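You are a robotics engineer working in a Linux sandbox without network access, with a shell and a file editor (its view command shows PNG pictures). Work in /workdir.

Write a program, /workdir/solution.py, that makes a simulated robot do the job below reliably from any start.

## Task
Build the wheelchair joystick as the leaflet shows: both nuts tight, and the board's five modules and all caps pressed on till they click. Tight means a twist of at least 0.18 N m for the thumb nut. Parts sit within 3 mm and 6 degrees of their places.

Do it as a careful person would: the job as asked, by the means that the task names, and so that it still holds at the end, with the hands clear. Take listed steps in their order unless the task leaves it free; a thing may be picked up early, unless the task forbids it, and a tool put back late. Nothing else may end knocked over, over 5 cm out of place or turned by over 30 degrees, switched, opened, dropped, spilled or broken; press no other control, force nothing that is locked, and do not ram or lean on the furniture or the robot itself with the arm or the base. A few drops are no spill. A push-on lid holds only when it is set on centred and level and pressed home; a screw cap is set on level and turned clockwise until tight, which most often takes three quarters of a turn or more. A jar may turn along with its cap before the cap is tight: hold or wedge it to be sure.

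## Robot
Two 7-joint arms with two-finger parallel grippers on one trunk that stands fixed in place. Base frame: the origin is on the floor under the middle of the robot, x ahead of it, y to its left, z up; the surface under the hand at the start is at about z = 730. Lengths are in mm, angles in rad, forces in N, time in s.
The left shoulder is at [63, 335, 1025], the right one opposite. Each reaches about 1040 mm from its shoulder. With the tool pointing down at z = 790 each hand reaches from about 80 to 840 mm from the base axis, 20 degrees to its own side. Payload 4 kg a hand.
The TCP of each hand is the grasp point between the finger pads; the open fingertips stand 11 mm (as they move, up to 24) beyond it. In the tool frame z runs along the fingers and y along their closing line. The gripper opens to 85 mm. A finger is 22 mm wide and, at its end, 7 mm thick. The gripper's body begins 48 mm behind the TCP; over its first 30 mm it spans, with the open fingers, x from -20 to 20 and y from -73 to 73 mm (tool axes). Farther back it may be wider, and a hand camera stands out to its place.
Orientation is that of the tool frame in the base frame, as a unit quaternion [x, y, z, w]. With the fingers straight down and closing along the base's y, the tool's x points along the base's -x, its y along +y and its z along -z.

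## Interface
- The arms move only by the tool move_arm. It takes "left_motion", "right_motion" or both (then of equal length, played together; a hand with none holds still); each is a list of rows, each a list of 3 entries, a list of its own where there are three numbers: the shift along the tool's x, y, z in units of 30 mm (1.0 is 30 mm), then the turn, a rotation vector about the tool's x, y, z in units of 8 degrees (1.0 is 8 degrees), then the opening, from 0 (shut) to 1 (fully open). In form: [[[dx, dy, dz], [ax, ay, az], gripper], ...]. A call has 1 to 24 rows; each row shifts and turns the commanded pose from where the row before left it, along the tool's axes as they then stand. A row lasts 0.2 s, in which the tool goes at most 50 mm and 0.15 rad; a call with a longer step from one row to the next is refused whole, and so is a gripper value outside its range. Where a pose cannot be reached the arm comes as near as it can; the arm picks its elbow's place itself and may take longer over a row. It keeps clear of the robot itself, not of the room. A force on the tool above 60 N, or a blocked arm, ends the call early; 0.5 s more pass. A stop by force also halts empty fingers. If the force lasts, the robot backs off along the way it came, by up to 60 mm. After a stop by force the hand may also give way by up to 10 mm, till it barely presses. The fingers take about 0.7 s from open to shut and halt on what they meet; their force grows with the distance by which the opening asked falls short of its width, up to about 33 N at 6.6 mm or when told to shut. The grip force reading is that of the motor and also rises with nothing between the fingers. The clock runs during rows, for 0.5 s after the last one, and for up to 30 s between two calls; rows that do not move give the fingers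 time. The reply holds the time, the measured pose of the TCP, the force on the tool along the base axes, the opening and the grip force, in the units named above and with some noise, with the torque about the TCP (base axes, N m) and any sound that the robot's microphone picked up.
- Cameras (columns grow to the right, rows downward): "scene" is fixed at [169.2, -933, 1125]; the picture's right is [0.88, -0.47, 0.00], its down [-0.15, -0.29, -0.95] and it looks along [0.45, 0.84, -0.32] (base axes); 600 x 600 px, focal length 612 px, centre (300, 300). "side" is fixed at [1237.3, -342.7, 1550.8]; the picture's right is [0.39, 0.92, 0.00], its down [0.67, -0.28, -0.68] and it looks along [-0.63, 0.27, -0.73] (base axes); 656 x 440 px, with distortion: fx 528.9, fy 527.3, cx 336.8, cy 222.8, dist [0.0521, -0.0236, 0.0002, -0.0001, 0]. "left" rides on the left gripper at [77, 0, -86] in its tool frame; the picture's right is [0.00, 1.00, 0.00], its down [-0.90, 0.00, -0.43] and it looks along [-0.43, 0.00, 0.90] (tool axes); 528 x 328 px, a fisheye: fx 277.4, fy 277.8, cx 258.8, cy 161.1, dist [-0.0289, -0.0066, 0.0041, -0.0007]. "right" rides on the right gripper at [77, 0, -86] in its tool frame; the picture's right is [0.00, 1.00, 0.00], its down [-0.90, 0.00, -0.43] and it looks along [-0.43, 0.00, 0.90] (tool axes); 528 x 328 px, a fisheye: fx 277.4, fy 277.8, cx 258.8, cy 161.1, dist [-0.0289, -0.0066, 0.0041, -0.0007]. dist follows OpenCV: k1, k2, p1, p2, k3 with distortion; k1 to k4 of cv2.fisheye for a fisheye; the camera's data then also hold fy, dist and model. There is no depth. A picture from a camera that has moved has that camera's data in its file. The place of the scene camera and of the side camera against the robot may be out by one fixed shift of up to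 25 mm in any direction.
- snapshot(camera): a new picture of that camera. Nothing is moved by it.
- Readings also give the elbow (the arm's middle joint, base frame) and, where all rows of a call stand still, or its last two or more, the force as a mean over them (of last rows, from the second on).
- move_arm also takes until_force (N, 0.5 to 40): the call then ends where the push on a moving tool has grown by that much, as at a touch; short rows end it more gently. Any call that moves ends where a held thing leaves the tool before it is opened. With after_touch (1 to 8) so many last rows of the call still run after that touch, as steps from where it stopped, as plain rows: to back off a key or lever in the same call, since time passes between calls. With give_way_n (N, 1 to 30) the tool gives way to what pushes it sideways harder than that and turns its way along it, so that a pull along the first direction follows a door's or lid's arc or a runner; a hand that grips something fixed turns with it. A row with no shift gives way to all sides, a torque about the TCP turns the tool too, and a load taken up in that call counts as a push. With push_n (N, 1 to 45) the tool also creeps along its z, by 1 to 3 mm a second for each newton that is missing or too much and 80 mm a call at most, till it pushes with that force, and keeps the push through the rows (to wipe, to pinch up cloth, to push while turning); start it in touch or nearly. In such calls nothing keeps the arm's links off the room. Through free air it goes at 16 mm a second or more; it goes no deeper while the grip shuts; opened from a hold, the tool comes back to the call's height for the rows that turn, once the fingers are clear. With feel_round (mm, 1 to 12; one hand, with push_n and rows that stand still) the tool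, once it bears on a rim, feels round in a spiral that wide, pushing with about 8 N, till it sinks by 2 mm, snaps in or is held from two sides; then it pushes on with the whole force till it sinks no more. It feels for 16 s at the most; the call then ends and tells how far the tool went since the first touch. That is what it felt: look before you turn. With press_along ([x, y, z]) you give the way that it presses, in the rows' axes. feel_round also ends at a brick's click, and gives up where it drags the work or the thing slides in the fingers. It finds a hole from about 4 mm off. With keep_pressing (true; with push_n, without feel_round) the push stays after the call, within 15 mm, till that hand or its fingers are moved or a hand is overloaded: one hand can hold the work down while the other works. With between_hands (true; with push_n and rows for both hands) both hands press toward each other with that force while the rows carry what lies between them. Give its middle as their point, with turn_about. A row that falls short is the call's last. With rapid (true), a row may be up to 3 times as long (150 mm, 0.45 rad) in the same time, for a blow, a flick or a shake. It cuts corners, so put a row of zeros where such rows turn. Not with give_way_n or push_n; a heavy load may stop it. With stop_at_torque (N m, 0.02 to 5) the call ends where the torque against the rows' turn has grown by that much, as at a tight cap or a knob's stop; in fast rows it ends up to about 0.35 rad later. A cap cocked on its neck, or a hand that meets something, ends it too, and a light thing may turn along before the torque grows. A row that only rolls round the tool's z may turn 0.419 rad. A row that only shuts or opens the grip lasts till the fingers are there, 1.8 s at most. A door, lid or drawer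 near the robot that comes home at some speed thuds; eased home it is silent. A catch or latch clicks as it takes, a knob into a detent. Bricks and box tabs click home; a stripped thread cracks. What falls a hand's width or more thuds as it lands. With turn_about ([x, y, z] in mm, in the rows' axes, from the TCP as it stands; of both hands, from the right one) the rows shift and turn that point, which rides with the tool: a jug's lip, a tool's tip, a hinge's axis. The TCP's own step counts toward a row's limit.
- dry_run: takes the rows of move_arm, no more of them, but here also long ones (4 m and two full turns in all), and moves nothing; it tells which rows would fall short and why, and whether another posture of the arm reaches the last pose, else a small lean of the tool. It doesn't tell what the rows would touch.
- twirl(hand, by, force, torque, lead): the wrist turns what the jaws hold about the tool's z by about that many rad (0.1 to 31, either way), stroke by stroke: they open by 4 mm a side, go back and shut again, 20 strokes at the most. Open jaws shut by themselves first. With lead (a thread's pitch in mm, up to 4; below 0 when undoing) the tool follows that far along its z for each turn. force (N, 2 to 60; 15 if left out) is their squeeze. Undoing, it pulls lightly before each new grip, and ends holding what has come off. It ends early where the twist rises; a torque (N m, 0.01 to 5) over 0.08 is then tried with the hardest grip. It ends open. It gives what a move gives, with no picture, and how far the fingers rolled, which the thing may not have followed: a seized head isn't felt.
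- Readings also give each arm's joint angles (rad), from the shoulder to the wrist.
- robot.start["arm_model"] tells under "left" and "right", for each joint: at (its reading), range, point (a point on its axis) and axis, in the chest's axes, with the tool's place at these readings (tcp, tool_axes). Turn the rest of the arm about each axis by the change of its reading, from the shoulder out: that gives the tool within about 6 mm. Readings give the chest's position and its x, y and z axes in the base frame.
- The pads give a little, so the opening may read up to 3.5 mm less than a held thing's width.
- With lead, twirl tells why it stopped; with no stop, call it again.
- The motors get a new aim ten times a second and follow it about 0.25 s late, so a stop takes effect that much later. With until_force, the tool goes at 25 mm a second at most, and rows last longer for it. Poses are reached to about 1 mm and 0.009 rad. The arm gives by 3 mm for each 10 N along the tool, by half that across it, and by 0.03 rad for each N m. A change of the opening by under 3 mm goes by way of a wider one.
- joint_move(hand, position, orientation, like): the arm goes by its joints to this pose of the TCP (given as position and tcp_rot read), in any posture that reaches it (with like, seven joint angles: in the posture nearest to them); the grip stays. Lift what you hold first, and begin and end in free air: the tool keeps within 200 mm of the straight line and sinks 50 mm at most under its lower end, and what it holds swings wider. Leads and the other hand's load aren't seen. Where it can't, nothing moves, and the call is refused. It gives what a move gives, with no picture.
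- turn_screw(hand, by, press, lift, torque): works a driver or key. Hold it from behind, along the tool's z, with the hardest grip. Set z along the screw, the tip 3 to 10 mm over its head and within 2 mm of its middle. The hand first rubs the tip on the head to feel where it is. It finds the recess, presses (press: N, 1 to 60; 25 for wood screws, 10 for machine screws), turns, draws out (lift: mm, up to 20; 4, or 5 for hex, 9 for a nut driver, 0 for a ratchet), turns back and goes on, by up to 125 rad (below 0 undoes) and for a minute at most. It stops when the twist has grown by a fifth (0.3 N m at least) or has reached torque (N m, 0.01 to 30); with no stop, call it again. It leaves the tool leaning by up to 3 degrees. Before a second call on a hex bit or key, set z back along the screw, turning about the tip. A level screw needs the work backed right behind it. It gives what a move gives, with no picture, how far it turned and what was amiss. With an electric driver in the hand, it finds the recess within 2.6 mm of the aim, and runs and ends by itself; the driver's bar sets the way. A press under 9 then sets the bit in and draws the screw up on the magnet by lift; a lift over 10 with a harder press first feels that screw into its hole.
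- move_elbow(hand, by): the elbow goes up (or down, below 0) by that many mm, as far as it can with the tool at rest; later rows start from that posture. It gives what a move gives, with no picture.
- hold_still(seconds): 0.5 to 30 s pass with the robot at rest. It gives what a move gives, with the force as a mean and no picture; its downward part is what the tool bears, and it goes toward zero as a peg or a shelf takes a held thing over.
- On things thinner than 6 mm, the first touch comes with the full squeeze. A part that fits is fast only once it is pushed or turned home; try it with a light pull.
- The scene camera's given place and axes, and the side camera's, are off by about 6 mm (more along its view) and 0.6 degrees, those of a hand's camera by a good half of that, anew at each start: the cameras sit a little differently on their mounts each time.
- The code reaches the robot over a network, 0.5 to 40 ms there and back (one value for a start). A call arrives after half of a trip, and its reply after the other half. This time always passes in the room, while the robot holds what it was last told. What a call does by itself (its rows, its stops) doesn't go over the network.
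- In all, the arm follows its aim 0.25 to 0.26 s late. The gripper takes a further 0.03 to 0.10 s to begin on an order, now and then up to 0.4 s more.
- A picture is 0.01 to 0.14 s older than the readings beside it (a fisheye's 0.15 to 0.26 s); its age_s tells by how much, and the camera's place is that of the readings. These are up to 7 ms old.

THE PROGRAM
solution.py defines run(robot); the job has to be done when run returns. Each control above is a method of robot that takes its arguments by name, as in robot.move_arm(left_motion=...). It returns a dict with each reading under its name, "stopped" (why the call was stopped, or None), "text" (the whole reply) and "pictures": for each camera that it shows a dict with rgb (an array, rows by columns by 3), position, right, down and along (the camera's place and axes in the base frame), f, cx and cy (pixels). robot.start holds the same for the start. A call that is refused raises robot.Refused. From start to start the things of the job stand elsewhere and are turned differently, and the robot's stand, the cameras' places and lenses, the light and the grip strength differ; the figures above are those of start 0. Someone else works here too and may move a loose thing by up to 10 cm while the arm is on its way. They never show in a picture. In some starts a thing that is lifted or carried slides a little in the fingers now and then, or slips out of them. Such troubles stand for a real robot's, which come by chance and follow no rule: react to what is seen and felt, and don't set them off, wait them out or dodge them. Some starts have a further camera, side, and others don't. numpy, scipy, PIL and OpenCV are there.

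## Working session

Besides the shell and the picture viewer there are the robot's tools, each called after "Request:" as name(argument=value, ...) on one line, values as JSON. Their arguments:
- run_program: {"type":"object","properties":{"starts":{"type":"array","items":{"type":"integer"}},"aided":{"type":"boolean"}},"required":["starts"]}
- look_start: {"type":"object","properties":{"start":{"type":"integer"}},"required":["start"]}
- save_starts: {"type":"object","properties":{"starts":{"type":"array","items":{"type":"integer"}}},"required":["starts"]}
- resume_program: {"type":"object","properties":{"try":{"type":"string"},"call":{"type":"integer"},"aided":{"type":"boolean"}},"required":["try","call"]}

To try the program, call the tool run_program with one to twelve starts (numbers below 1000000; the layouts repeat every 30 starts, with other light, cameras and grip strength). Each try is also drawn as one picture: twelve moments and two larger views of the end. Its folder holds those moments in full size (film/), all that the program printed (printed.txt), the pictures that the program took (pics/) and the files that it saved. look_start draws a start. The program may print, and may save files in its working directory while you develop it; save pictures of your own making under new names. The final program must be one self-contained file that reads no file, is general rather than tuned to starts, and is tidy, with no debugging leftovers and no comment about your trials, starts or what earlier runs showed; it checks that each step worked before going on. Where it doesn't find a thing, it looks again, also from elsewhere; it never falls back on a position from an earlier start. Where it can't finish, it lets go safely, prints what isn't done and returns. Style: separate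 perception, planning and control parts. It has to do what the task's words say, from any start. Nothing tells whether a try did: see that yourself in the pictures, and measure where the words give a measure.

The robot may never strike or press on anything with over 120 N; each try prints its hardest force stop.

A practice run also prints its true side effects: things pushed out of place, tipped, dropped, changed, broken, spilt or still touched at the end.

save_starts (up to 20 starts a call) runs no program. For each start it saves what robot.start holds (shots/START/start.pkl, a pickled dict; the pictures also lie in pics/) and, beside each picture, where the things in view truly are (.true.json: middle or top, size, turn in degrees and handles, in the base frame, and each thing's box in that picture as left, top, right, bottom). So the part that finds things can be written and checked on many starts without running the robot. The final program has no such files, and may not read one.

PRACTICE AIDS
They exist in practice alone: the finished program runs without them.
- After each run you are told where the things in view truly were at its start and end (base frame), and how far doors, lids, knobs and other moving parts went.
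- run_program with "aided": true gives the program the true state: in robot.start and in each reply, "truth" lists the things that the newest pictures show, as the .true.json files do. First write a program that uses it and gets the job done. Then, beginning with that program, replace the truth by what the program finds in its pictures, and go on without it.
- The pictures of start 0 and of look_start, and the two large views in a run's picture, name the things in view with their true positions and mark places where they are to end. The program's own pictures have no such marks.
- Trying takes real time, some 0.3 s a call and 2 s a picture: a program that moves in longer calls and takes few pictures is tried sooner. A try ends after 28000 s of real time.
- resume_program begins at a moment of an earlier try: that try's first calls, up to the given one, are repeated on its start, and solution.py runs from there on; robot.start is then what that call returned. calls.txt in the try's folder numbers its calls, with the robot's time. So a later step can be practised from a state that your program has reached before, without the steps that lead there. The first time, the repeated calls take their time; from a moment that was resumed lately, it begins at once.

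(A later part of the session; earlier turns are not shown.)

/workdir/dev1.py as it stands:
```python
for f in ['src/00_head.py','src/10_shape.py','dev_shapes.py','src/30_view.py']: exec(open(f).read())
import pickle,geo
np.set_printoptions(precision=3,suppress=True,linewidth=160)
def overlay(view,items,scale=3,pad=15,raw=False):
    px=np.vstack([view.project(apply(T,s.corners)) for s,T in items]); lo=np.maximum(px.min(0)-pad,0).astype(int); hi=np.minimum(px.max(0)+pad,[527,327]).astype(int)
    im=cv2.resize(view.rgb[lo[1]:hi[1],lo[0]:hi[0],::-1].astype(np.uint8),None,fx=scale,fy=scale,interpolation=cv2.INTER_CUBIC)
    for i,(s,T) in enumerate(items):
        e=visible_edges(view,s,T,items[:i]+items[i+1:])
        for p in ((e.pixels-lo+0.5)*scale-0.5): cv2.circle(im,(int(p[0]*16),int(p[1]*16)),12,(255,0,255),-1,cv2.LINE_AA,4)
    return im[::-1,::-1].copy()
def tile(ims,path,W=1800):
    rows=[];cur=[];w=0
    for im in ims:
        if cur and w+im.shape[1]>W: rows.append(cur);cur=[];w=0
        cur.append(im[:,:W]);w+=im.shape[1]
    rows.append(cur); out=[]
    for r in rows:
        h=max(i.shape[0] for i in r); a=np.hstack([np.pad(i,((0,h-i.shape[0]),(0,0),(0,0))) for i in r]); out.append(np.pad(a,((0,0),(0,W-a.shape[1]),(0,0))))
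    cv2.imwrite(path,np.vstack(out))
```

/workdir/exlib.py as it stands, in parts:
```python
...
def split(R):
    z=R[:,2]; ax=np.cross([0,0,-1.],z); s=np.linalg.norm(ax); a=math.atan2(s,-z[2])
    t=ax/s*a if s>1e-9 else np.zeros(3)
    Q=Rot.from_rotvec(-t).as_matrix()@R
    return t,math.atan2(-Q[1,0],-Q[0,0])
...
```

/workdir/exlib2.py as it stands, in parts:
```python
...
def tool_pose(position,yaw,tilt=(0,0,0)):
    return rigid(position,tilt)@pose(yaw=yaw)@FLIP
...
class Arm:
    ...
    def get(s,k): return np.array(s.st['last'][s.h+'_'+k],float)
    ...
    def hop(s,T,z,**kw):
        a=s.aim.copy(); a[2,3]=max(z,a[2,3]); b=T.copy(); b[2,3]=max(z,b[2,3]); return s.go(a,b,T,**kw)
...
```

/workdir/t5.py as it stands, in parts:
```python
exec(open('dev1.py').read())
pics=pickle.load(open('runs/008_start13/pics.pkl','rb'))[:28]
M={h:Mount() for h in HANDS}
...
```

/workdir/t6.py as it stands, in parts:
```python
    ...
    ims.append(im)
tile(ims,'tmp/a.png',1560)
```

```bash
cd /workdir; grep -v ^STOP runs/009_start11/printed.txt | sed -e 's/stopped in row \([0-9]*\) ([a-z]* hand): the force on the tool changed by as much as was asked; the commanded pose now lies on the row.s line, as far along as the tool got/TOUCH\1/g' | grep -v "^left_\|^right_\|^chest" | cut -c1-330 | head -190
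```

```text
   grip joystick base z 22.1 F [0.  1.3 2. ] M [-0.21 -0.08  0.07] w 60.1 | None []
   above want 22.0 z 31.6 F [-0.5  0.3 -8.7] M [ 0.04 -0.13 -0.05] w 60.1 | None []
   err [0.3 0. ]
   touch z 22.4 F [-0.7  0.1 -8.6] M [ 0.   -0.09  0.01] w 60.1 | TOUCH4 ["TOUCH4"]
   still z 22.9 F [ 0.4  0.8 -7.2] M [-0.08  0.09  0.02] w 60.1 | None []
   open z 22.9 F [-1.3 -0.9 -0.2] M [-0.01  0.02  0.01] w 72.7 | None []
   -> joystick base [0. 0. 0.] 0 tilt 0 base [470.0, 110.0, 760.0] 10.0
stick unit t 28.7
   grip stick unit z 54.3 F [-0.3 -0.3  1.5] M [ 0.01 -0.02  0.03] w 10.1 | None []
   above want 63.6 z 79.2 F [ 0.4  0.3 -0.8] M [-0.04 -0.03 -0.02] w 10.1 | None []
   err [-0.68211406 -0.24912597]
   touch z 64.3 F [1.6 0.9 0.3] M [ 0.02 -0.07  0.  ] w 10.1 | TOUCH5 ["TOUCH5"]
   still z 64.4 F [ 1.9  1.1 -0.1] M [ 0.08 -0.05 -0.1 ] w 10.1 | None []
   push 10 z 64.2 F [1.1 2.6 7.9] M [0.06 0.07 0.  ] w 10.1 | None []
   open z 64.3 F [-0.5  0.2 -0.3] M [ 0.   -0.01 -0.03] w 15.4 | None []
   -> stick unit [-55.9  -0.3  10. ] 180 tilt 0 base [470.0, 110.0, 760.0] 10.0
centring cone t 50.4
   grip centring cone z 26.5 F [-0.3  0.5  0.2] M [ 0.    0.   -0.03] w 23.5 | None []
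   above want 56.7 z 137.2 F [-0.2 -0.3  0. ] M [-0.02 -0.02  0.03] w 23.5 | None []
   err [0.19188315 0.01370663]
   touch z 58.4 F [0.6 0.  0.2] M [ 0.01  0.03 -0.01] w 23.5 | TOUCH22 ["TOUCH22"]
   still z 58.4 F [-0.1  0.1 -0.1] M [ 0.    0.04 -0.03] w 23.5 | None []
   open z 58.4 F [-0.1 -0.1  0.1] M [-0.01 -0.04  0.01] w 29.9 | None []
   -> centring cone [-54.7   0.5  32. ] 180 tilt 0 base [470.0, 110.0, 760.0] 10.0
circuit board t 77.1
   grip circuit board z 31.6 F [0.2 0.2 0.5] M [-0.02 -0.02  0.01] w 46.1 | None []
   above want 34.4 z 50.0 F [0.  0.4 0.2] M [ 0.03 -0.02 -0.03] w 46.1 | None []
   err [-0.26600478 -0.30906755]
   touch z 35.7 F [ 0.1 -0.4  0.4] M [-0.02 -0.06 -0.01] w 46.1 | TOUCH5 ["TOUCH5"]
   still z 35.7 F [-0.4 -1.  -1.4] M [ 0.    0.04 -0.01] w 46.1 | None []
   push 8 z 35.7 F [-1.7  0.5  7. ] M [ 0.08 -0.12  0.05] w 46.1 | None []
   open z 35.7 F [ 0.1  0.3 -0.3] M [ 0.03 -0.03  0.02] w 52.9 | None []
   -> circuit board [32.4 -0.6 18. ] 0 tilt 0 base [470.0, 110.0, 760.0] 10.0
buzzer t 106.3
   grip buzzer z 31.8 F [-0.3 -0.1  0.2] M [0.   0.   0.01] w 19.9 | None []
   above want 51.3 z 62.6 F [0.2 0.  1.2] M [-0.02 -0.01  0.04] w 19.9 | None []
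   err [0.22473177 0.0636549 ]
   touch z 56.5 F [ 0.3 -0.7 -0.5] M [ 0.02  0.01 -0.01] w 19.9 | TOUCH4 ['heard: snap', "TOUCH4"]
   still z 56.5 F [ 0.2 -0.9  0.3] M [-0.02 -0.01 -0.04] w 19.9 | None []
   push 8 z 52.8 F [-3.1  0.6  8.3] M [ 0.01  0.1  -0.02] w 19.9 | None []
   push 14 z 52.8 F [-3.9  1.  14.2] M [ 0.04  0.11 -0.01] w 19.9 | None []
   push 20 z 52.8 F [-6.2  2.4 18.4] M [0.06 0.13 0.01] w 19.9 | None []
   push 28 z 52.6 F [-7.9  3.5 27.5] M [ 0.09  0.19 -0.03] w 19.9 | None []
   push 36 z 49.8 F [-8.5  3.6 35.1] M [ 0.11  0.24 -0.01] w 19.9 | None []
   open z 50.0 F [ 0.2  1.  -0.3] M [0. 0. 0.] w 25.3 | None ['heard: pop']
SHORT [ 0.65130099  0.77172113 19.12447263] [ 0.01031115 -0.00311956  0.001995  ] t: 136.5
   -> buzzer [47.8  0.7 21. ] 0 tilt 0 base [470.0, 110.0, 760.0] 10.0
plug-in fuse t 136.5
   grip plug-in fuse z 32.2 F [0.1 0.6 0.2] M [0.01 0.01 0.01] w 20.8 | None []
   above want 51.6 z 63.2 F [0.2 0.  0.2] M [-0.02  0.01  0.03] w 20.8 | None []
   err [ 0.90273782 -0.58955404]
   touch z 53.4 F [ 0.5 -0.8  0.6] M [0.02 0.   0.  ] w 20.8 | TOUCH4 ['heard: snap', "TOUCH4"]
   still z 53.5 F [ 0.7  0.4 -0.2] M [-0.03 -0.03 -0.01] w 20.8 | None []
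   push 8 z 53.3 F [-1.4 -0.3  6.3] M [-0.01  0.    0.01] w 20.8 | None []
   push 14 z 53.2 F [-3.4  0.9 12.9] M [0.04 0.02 0.01] w 20.8 | None []
   push 20 z 53.1 F [-3.3  3.  19.6] M [0.04 0.11 0.03] w 20.8 | None []
   push 28 z 51.3 F [-6.1  3.4 28. ] M [ 0.12  0.09 -0.01] w 20.8 | None []
   push 36 z 50.0 F [-10.    4.3  35.3] M [0.18 0.17 0.02] w 20.8 | None []
   open z 50.1 F [-1.1  0.  -0.6] M [0.01 0.02 0.01] w 26.8 | None []
SHORT [-1.12807502 -1.93683616 20.54850146] [ 0.00108288 -0.00311519 -0.00119778] t: 165.5
   -> plug-in fuse [69.1  0.  21. ] 0 tilt 0 base [470.0, 110.0, 760.0] 10.0
radio module t 165.5
   grip radio module z 35.4 F [-0.5 -0.5  0.8] M [-0.02 -0.05 -0.02] w 18.0 | None []
   above want 54.7 z 66.7 F [-0.3 -0.4  0.1] M [ 0.   -0.01  0.01] w 18.0 | None []
   err [ 0.18880068 -0.0588392 ]
   touch z 64.4 F [0.2 0.6 0.4] M [0.05 0.03 0.  ] w 18.0 | TOUCH3 ["TOUCH3"]
   still z 64.4 F [-0.2  0.3  0.1] M [0.02 0.02 0.  ] w 18.0 | None []
   push 8 z 63.8 F [-2.3  1.   6.7] M [-0.01  0.11 -0.01] w 18.0 | None []
   push 14 z 63.6 F [-4.1  2.4 14.1] M [-0.08  0.22 -0.04] w 18.0 | None []
   push 20 z 63.5 F [-5.2  2.3 20.1] M [-0.11  0.29 -0.06] w 18.0 | None []
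   push 28 z 63.3 F [-7.3  3.4 28.8] M [-0.14  0.44 -0.05] w 18.0 | None []
   push 36 z 63.1 F [-9.6  4.9 35.5] M [-0.19  0.56 -0.08] w 18.0 | None []
   open z 62.4 F [-0.2  1.1  0. ] M [-0.01  0.    0.  ] w 24.1 | None []
SHORT [-2.35787692 -1.58482071 19.48988352] [ 9.46473279e-03  6.82229470e-03 -1.80166233e-05] t: 193.8
   -> radio module [84.2 -0.6 22. ] 179 tilt 0 base [470.0, 110.0, 760.0] 10.0
display t 193.8
   grip display z 37.5 F [ 0.1  0.1 -0.4] M [-0.04  0.03 -0.03] w 31.9 | None []
   above want 56.9 z 69.1 F [ 0.1 -0.5  0.9] M [-0.02  0.04 -0.03] w 31.9 | None []
   err [0.23568579 0.04247697]
   touch z 58.4 F [-0.2  0.  -0.3] M [0.03 0.01 0.  ] w 31.9 | TOUCH5 ['heard: snap', "TOUCH5"]
   still z 58.4 F [-0.4  0.1  0.5] M [0.04 0.01 0.05] w 31.9 | None []
   push 8 z 58.4 F [-3.2  1.4  6.5] M [0.08 0.05 0.01] w 31.9 | None []
   push 14 z 58.4 F [-2.8  3.2 14.2] M [ 0.14  0.14 -0.02] w 31.9 | None []
   push 20 z 58.4 F [-5.2  3.5 20.7] M [0.12 0.18 0.01] w 31.9 | None []
   push 28 z 58.3 F [-7.3  4.2 29. ] M [0.21 0.25 0.05] w 31.9 | None []
   push 36 z 56.7 F [-7.1  4.1 34.6] M [0.14 0.12 0.04] w 31.9 | None []
   open z 56.7 F [-0.1 -0.3  0. ] M [0.   0.03 0.02] w 38.2 | None []
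SHORT [-0.09368036  1.78851809 18.60475281] [ 0.00701825 -0.01142566  0.0099752 ] t: 222.5
   -> display [-3.3 -1.4 21. ] 180 tilt 0 base [470.0, 110.0, 760.0] 10.0
relay t 222.5
   grip relay z 34.2 F [0.2 0.5 0.4] M [ 0.01 -0.03 -0.03] w 24.0 | None []
   above want 53.6 z 66.1 F [ 0.1 -0.6 -0.7] M [-0.03 -0.02 -0.01] w 24.0 | None []
   err [0.33496713 0.61354995]
   touch z 55.3 F [-0.5 -0.7  0.4] M [-0.04 -0.07  0.  ] w 24.0 | TOUCH5 ['heard: snap', "TOUCH5"]
   still z 55.3 F [-0.9 -0.2  0.4] M [-0.01  0.02 -0.01] w 24.0 | None []
   push 8 z 55.2 F [-1.3  1.   8.8] M [ 0.    0.07 -0.02] w 24.0 | None []
   push 14 z 55.2 F [-3.6  1.5 15.1] M [0.03 0.15 0.01] w 24.0 | None []
   push 20 z 55.2 F [-4.9  1.5 20.6] M [0.07 0.16 0.  ] w 24.0 | None []
   push 28 z 55.1 F [-5.8  2.6 28. ] M [0.07 0.18 0.04] w 24.0 | None []
   push 36 z 53.3 F [-7.1  4.4 35.9] M [0.11 0.18 0.04] w 24.0 | None []
   open z 53.1 F [ 0.1  0.5 -0.7] M [ 0.   -0.02  0.02] w 30.0 | None []
SHORT [-1.92028135 -0.29522303 19.17596837] [ 0.00490451 -0.00959309  0.00795959] t: 250.7
   -> relay [23.3 -0.1 21. ] -179 tilt 0 base [470.0, 110.0, 760.0] 10.0
joystick cover t 250.7
   grip joystick cover z 39.3 F [ 0.3 -0.6 -0.1] M [ 0.13 -0.02  0.04] w 59.8 | None []
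   above want 48.5 z 148.6 F [-0.4 -0.9 -0.8] M [0.04 0.   0.  ] w 59.8 | None []
   err [-0.66572466  0.10045717]
   touch z 49.5 F [-0.8  0.3  0.7] M [ 0.09 -0.15  0.01] w 59.8 | TOUCH3 ["TOUCH3"]
   still z 49.4 F [-0.2  0.1  0.4] M [ 0.06 -0.15  0.01] w 59.8 | None []
   push 10 z 49.2 F [-2.   0.6  6.6] M [ 0.15 -0.08  0.11] w 59.8 | None []
   open z 49.3 F [-0.2  0.7  0.1] M [ 0.03  0.01 -0.01] w 66.2 | None []
   -> joystick cover [-0.2 -1.  10. ] 0 tilt 0 base [470.0, 110.0, 760.0] 10.0
nut 102 t 281.3
   grip nut1 z 26.3 F [-0.9 -0.2 -0.5] M [ 0.01  0.   -0.02] w 25.9 | None []
   above want 72.3 z 92.0 F [-0.2  0.1  0.1] M [0.03 0.   0.  ] w 25.9 | None []
   err [-0.15039081 -0.21211412]
   touch z 81.7 F [0.4 1.2 0.4] M [-0.01  0.    0.  ] w 25.9 | TOUCH4 ["TOUCH4"]
   still z 81.7 F [ 0.9 -2.6  0.2] M [-0.02  0.04 -0.02] w 25.9 | None []
   twirl z 80.6 F [ 0.1 -0.5 -0.8] M [-0.05  0.01 -0.02] w 39.0 | None ['fingers rolled: 7.994', 'strokes: 4']
t: 339.2
[ 0.798  1.138  0.232  0.702 -0.215  1.318 -2.19 ]
   twirl z 79.4 F [-0.7  0.2 -0.9] M [-0.01  0.01  0.  ] w 39.0 | None ['fingers rolled: 7.994', 'strokes: 4']
t: 382.4
[ 0.738  1.15   0.026  0.668 -0.017  1.333 -0.852]
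   twirl z 78.2 F [ 0.8 -0.2  0. ] M [-0.01 -0.01 -0.01] w 39.0 | None ['fingers rolled: 7.994', 'strokes: 4']
t: 416.5
[ 0.817  1.157  0.319  0.677 -0.302  1.349 -2.459]
   open z 78.0 F [ 0.5 -0.4 -0.4] M [-0.03  0.03 -0.01] w 39.0 | None []
   -> nut1 [101.4  -0.6  51. ] 154 tilt 0 base [471.0, 110.0, 760.0] 10.0
nut -102 t 419.6
   grip nut0 z 26.2 F [0.3 0.7 0. ] M [0.02 0.04 0.01] w 26.0 | None []
   above want 72.3 z 92.4 F [ 1.  -0.4 -0.2] M [-0.03  0.01 -0.03] w 26.0 | None []
   err [-0.04960919  0.61211412]
   touch z 85.6 F [-0.6  0.   0.7] M [-0.03  0.02  0.  ] w 26.0 | TOUCH4 ["TOUCH4"]
   still z 85.7 F [-0.3  0.  -0.5] M [-0.07 -0.03  0.04] w 26.0 | None []
   twirl z 84.6 F [-0.8  0.  -0.5] M [0.01 0.   0.  ] w 38.8 | None ['fingers rolled: 7.994', 'strokes: 4']
t: 471.7
[ 1.187  0.782  0.429  1.546 -0.386  0.904 -2.18 ]
   twirl z 83.3 F [-0.1 -0.2 -0.3] M [-0.02 -0.01 -0.03] w 38.8 | None ['fingers rolled: 7.994', 'strokes: 4']
t: 515.0
[ 0.965  0.763  0.061  1.525 -0.066  0.871 -1.014]
   twirl z 81.7 F [-0.1 -0.8  0.2] M [0.02 0.01 0.02] w 38.8 | None ['fingers rolled: 7.994', 'strokes: 4']
t: 548.9
[ 1.222  0.812  0.515  1.527 -0.473  0.955 -2.414]
   open z 81.6 F [-0.1  0.  -0.4] M [ 0.    0.03 -0.04] w 38.8 | None []
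   -> nut0 [-102.4    0.8   51. ] -25 tilt 0 base [471.0, 109.0, 760.0] 10.0
blue t 552.0
  seen [array([ 452.799809  , -181.34658416,  730.        ]), array([ 449.91693828, -179.85900664,  730.        ])]
   grip blue z 26.0 F [0.4 0.1 0.3] M [-0.02 -0.01  0.  ] w 18.0 | None []
   above want 72.3 z 87.0 F [-0.3  0.7 -0.6] M [-0.04  0.    0.  ] w 18.0 | None []
   err [ 0.85164356 -0.32345069]
   touch z 75.1 F [-0.4  0.8  0.6] M [0.   0.   0.03] w 18.0 | TOUCH5 ["TOUCH5"]
   still z 75.1 F [-0.7 -0.3 -0.1] M [-0.01 -0.01  0.02] w 18.0 | None []
   push 8 z 74.8 F [-2.1 -1.   7.1] M [-0.04  0.07  0.01] w 18.0 | None []
   push 14 z 73.7 F [-4.7 -3.5 13.8] M [-0.13  0.16 -0.01] w 18.0 | None ['heard: snap']
   push 20 z 73.6 F [-6.2 -5.2 19.1] M [-0.19  0.15  0.02] w 18.0 | None []
   push 28 z 72.2 F [-7.6 -8.5 28.1] M [-0.31  0.2   0.  ] w 18.0 | None []
   push 36 z 72.1 F [ -9.7 -10.   35.7] M [-0.39  0.27 -0.04] w 18.0 | None []
   open z 72.1 F [ 0.1 -0.7  0.2] M [ 0.   -0.04 -0.01] w 22.1 | None []
SHORT [-0.24060791 -0.11424984 25.39917823] [-2.11038845e-03 -8.21218382e-03  3.62246451e-17] t: 593.5
red t 593.5
Traceback (most recent call last):
  File "solution.py", line 589, in run
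    k,l,s_,ce=cv2.connectedComponentsWithStats(d.astype(np.uint8)); i=min([i for i in range(1,k) if s_[i,4]>200],key=lambda i:np.linalg.norm(v.at_height(ce[i],737)-c))
                                                                      ~~~^^^^^^^^^^^^^^^^^^^^^^^^^^^^^^^^^^^^^^^^^^^^^^^^^^^^^^^^^^^^^^^^^^^^^^^^^^^^^^^^^^^^^^^^^^^^^^
ValueError: min() iterable argument is empty
```

View /workdir/runs/009_start11/film.png

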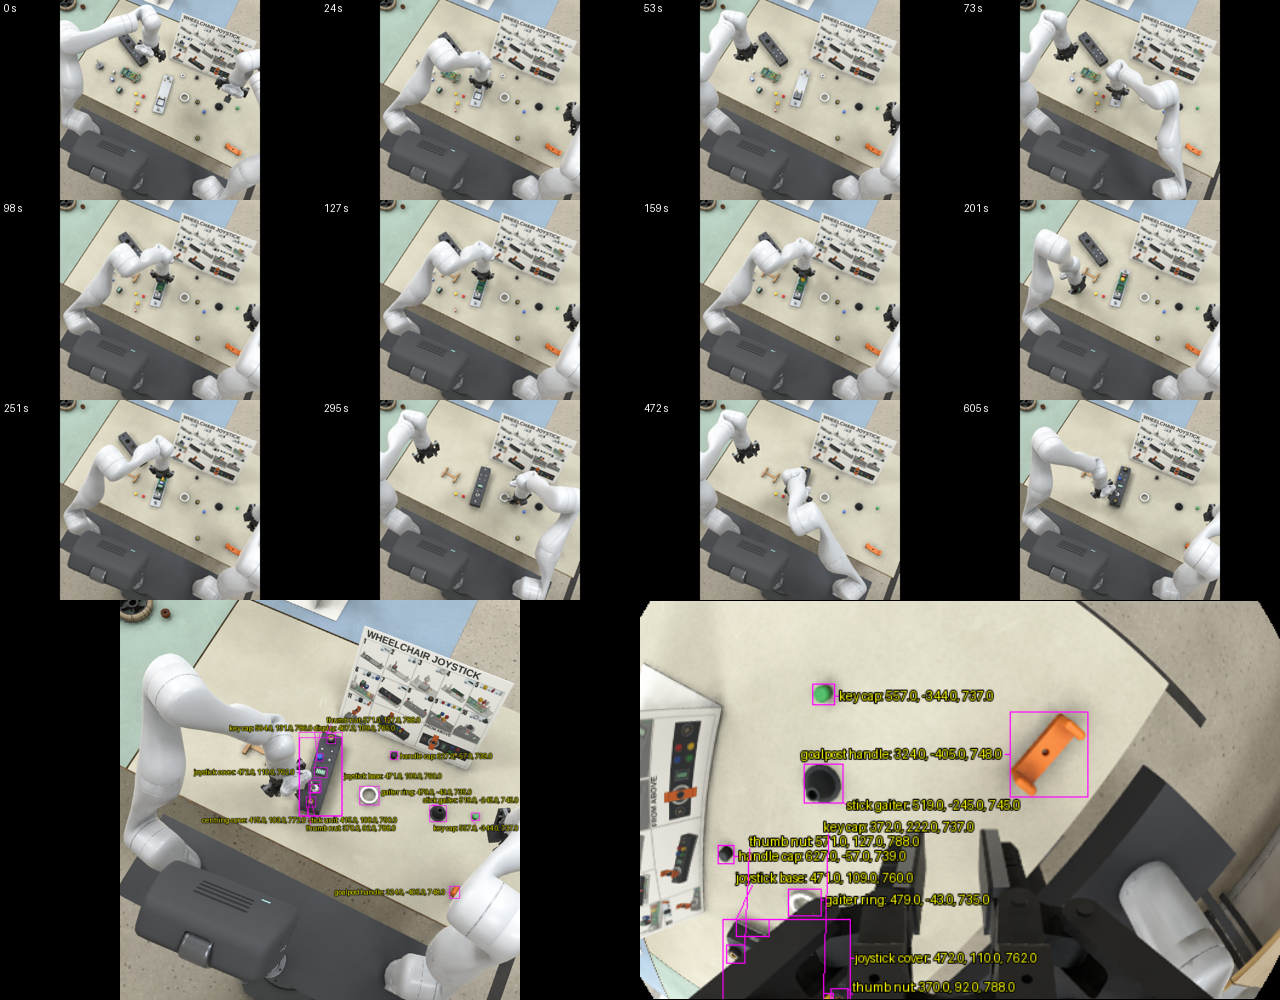

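```bash
cd /workdir; cat > show.py <<'E'
import sys,pickle,cv2,numpy as np
exec(open('dev1.py').read())
pics=pickle.load(open(sys.argv[1]+'/pics.pkl','rb'))
ims=[]
for i,p in enumerate(pics):
    if any(k in p['name'] for k in sys.argv[2].split(',')):
        im=p['rgb'][::-1,::-1,::-1].copy()
        if len(sys.argv)>3:
            x0,y0,x1,y1,s=map(int,sys.argv[3].split(',')); im=cv2.resize(im[y0:y1,x0:x1],None,fx=s,fy=s,interpolation=cv2.INTER_CUBIC)
        cv2.putText(im,'%d %s'%(i,p['name']),(5,im.shape[0]-8),0,0.55,(0,0,255),2); ims.append(im)
tile(ims,'tmp/a.png',1600)
E
python3 show.py runs/009_start11 nut,cover,blue; cat runs/009_start11/calls.txt | awk '{printf "%s ",$0; if(NR%6==0) print ""}' | tail -18
```

```text
163 230.3 s move_arm 164 233.9 s move_arm 165 235.2 s move_arm 166 235.2 s snapshot 167 236.9 s move_arm 168 238.0 s move_arm 
169 239.8 s move_arm 170 241.5 s move_arm 171 243.2 s move_arm 172 245.0 s move_arm 173 246.7 s move_arm 174 248.6 s move_arm 
175 250.7 s move_arm 176 250.8 s snapshot 177 250.8 s snapshot 178 250.9 s snapshot 179 254.1 s move_arm 180 254.1 s snapshot 
181 256.1 s move_arm 182 257.7 s move_arm 183 257.7 s snapshot 184 258.9 s move_arm 185 264.2 s move_arm 186 266.8 s move_arm 
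187 268.1 s move_arm 188 268.1 s snapshot 189 273.5 s move_arm 190 274.7 s move_arm 191 275.9 s move_arm 192 277.6 s move_arm 
193 279.1 s move_arm 194 281.3 s move_arm 195 281.3 s snapshot 196 281.4 s snapshot 197 281.4 s snapshot 198 286.8 s move_arm 
199 288.7 s move_arm 200 293.4 s move_arm 201 293.5 s snapshot 202 295.4 s move_arm 203 296.8 s move_arm 204 296.8 s snapshot 
205 298.0 s move_arm 206 301.5 s move_arm 207 302.8 s move_arm 208 302.8 s snapshot 209 304.3 s move_arm 210 305.4 s move_arm 
211 339.2 s twirl 212 382.4 s twirl 213 416.5 s twirl 214 417.5 s move_arm 215 419.6 s move_arm 216 419.6 s snapshot 
217 419.7 s snapshot 218 419.8 s snapshot 219 425.1 s move_arm 220 426.0 s move_arm 221 426.1 s snapshot 222 428.1 s move_arm 
223 429.2 s move_arm 224 429.2 s snapshot 225 430.4 s move_arm 226 433.9 s move_arm 227 435.3 s move_arm 228 435.3 s snapshot 
229 436.8 s move_arm 230 437.9 s move_arm 231 471.7 s twirl 232 515.0 s twirl 233 548.9 s twirl 234 549.9 s move_arm 
235 552.0 s move_arm 236 552.0 s snapshot 237 552.1 s snapshot 238 556.1 s move_arm 239 556.1 s snapshot 240 561.5 s move_arm 
241 563.7 s move_arm 242 563.7 s snapshot 243 568.3 s move_arm 244 568.4 s snapshot 245 570.3 s move_arm 246 571.5 s move_arm 
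247 571.5 s snapshot 248 572.7 s move_arm 249 572.7 s snapshot 250 576.7 s move_arm 251 578.0 s move_arm 252 578.0 s snapshot 
253 579.6 s move_arm 254 580.8 s move_arm 255 582.5 s move_arm 256 584.2 s move_arm 257 585.9 s move_arm 258 587.7 s move_arm 
259 589.4 s move_arm 260 591.4 s move_arm 261 593.5 s move_arm 262 593.5 s snapshot 263 593.6 s snapshot 264 597.4 s move_arm 
265 602.9 s move_arm 266 604.7 s move_arm 267 604.7 s snapshot 
```

View /workdir/tmp/a.png

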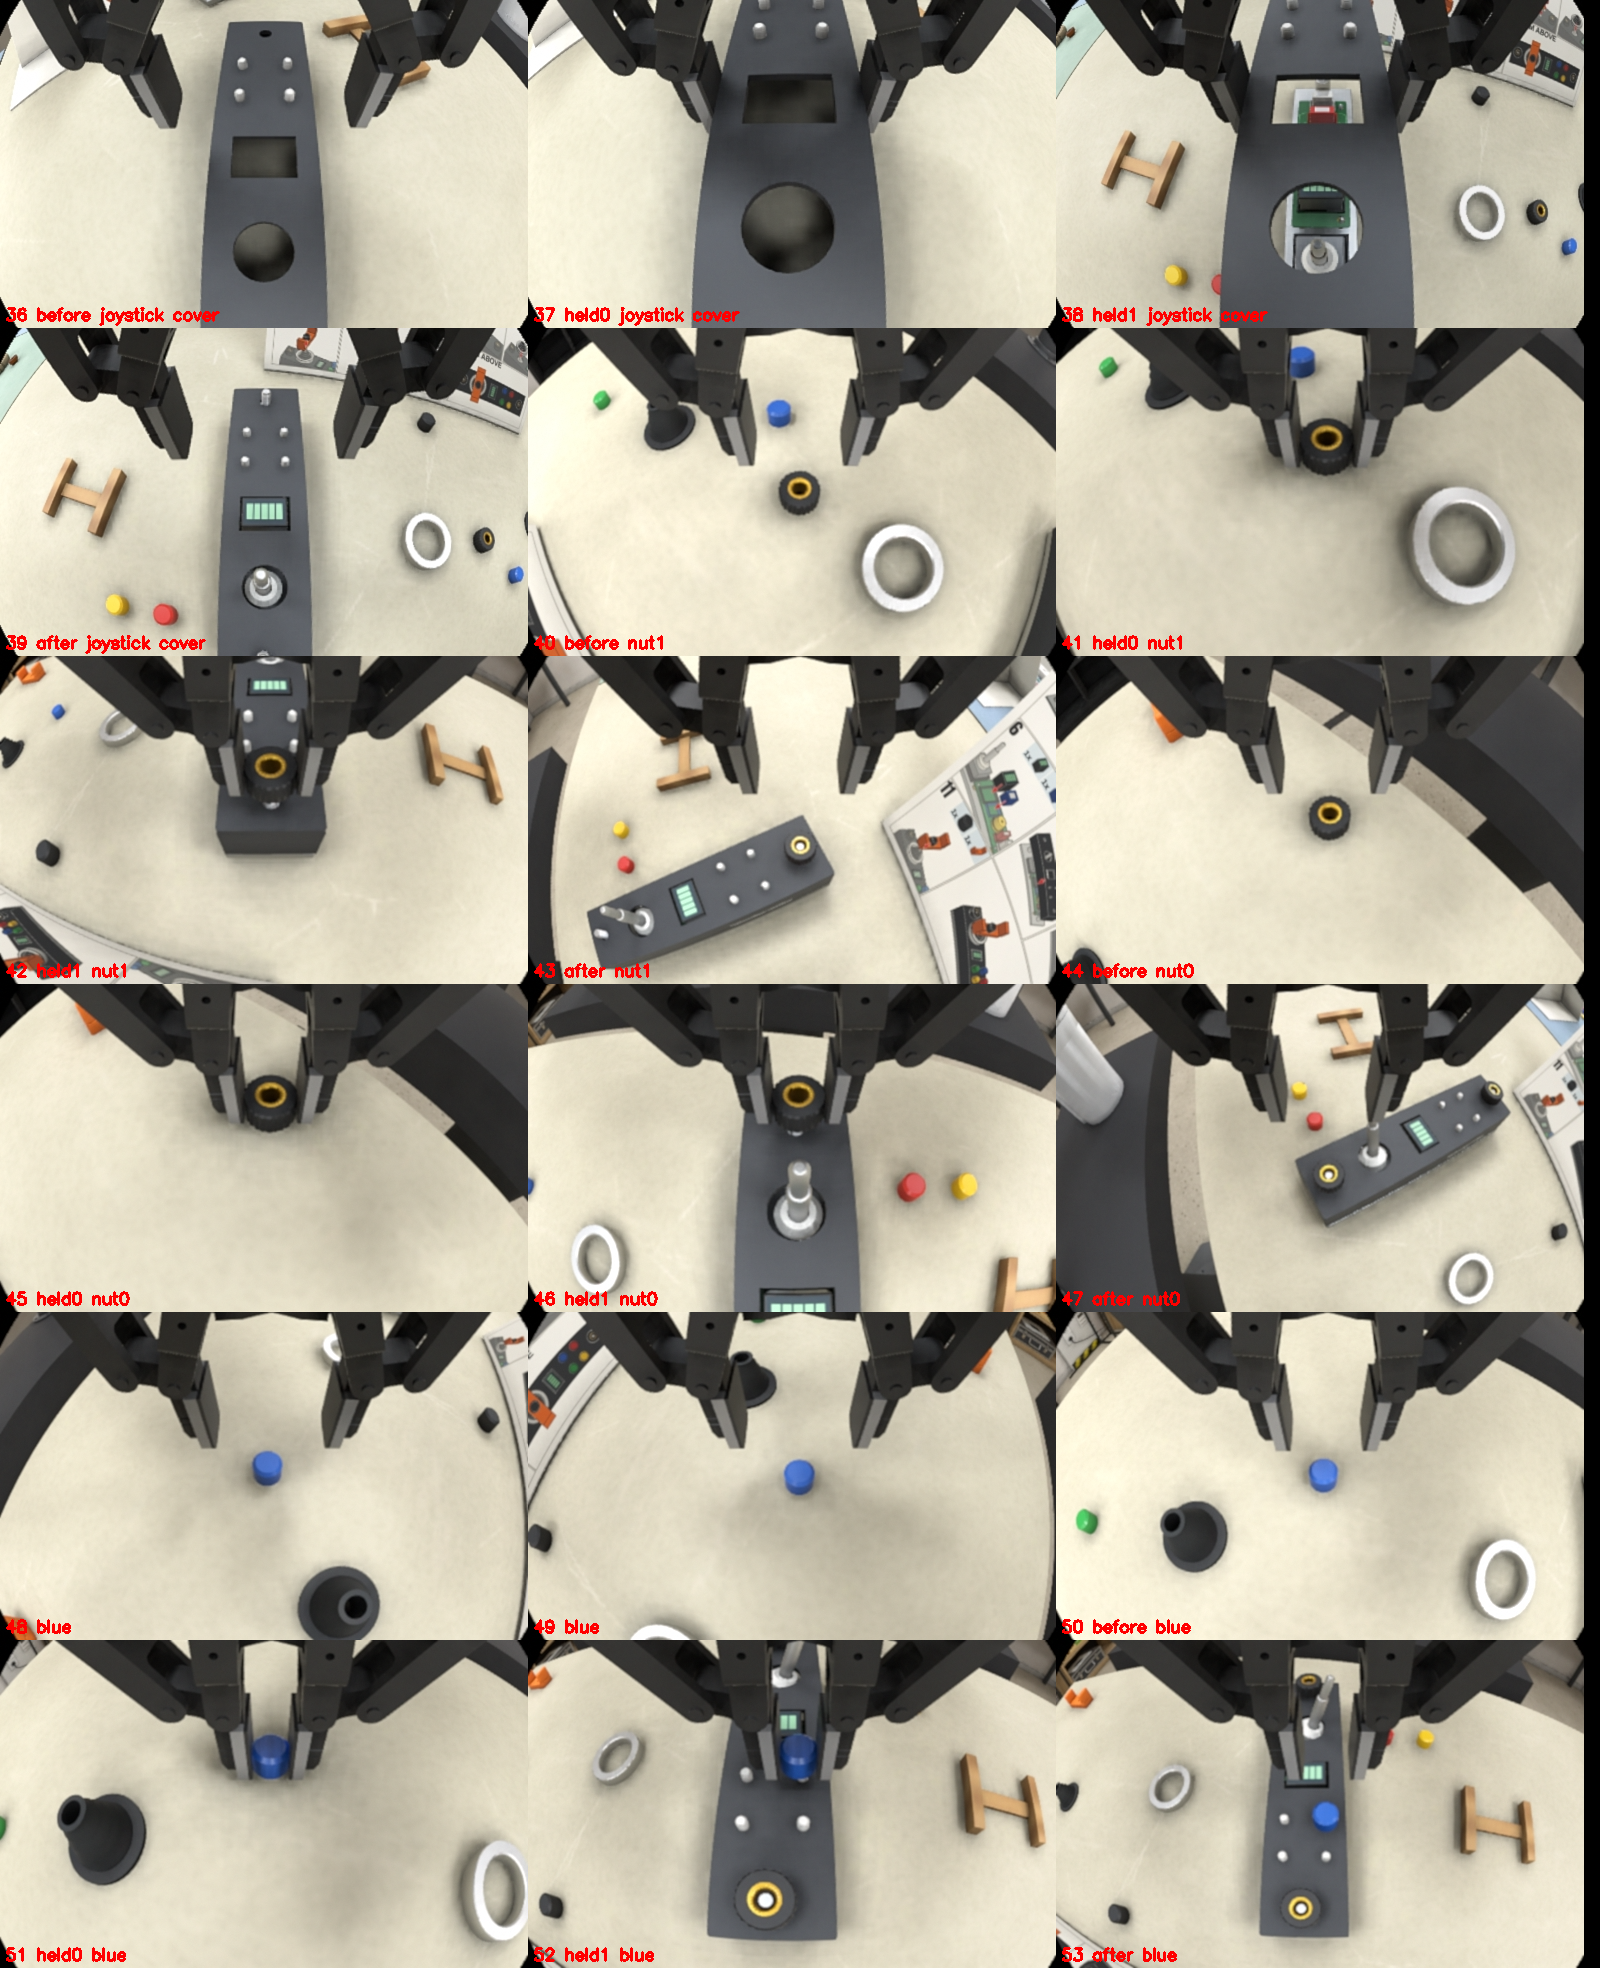

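```bash
cd /workdir
cat > ex2.py <<'E'
rad=math.radians
def run(robot):
    import os
    t0=time.time()
    st={'last':robot.start}
    A={'left':Arm(robot,'left',st),'right':Arm(robot,'right',st)}
    pics=[]; TR={}
    def snap(a,name):
        r=robot.snapshot(camera=a.h); c=dict(r['pictures'][a.h]); c.update(tcp=a.get('position'),hand=a.h,width=float(a.get('gripper_width')),name=name,q=a.get('joint angles'),truth=r['truth']); pics.append(c)
    def P(h,x,y): s=1 if h=='left' else -1; return tool_pose([x,s*y,1060],rad(90*s))
    for h,spots in(('right',[(540,420)]),('left',[(520,-40),(580,190),(540,420)]),('right',[(580,190),(520,-40)])):
        for x,y in spots:
            A[h].hop(P(h,x,y),1040,hold=3); snap(A[h],'over'); print(h,A[h].get('joint angles'))
    pickle.dump(pics,open('pics.pkl','wb')); print('wall',t0,time.time())
E
cat src/00_head.py src/10_shape.py dev_shapes.py src/30_view.py exlib2.py ex2.py > solution.py
```

```text
(no output)
```

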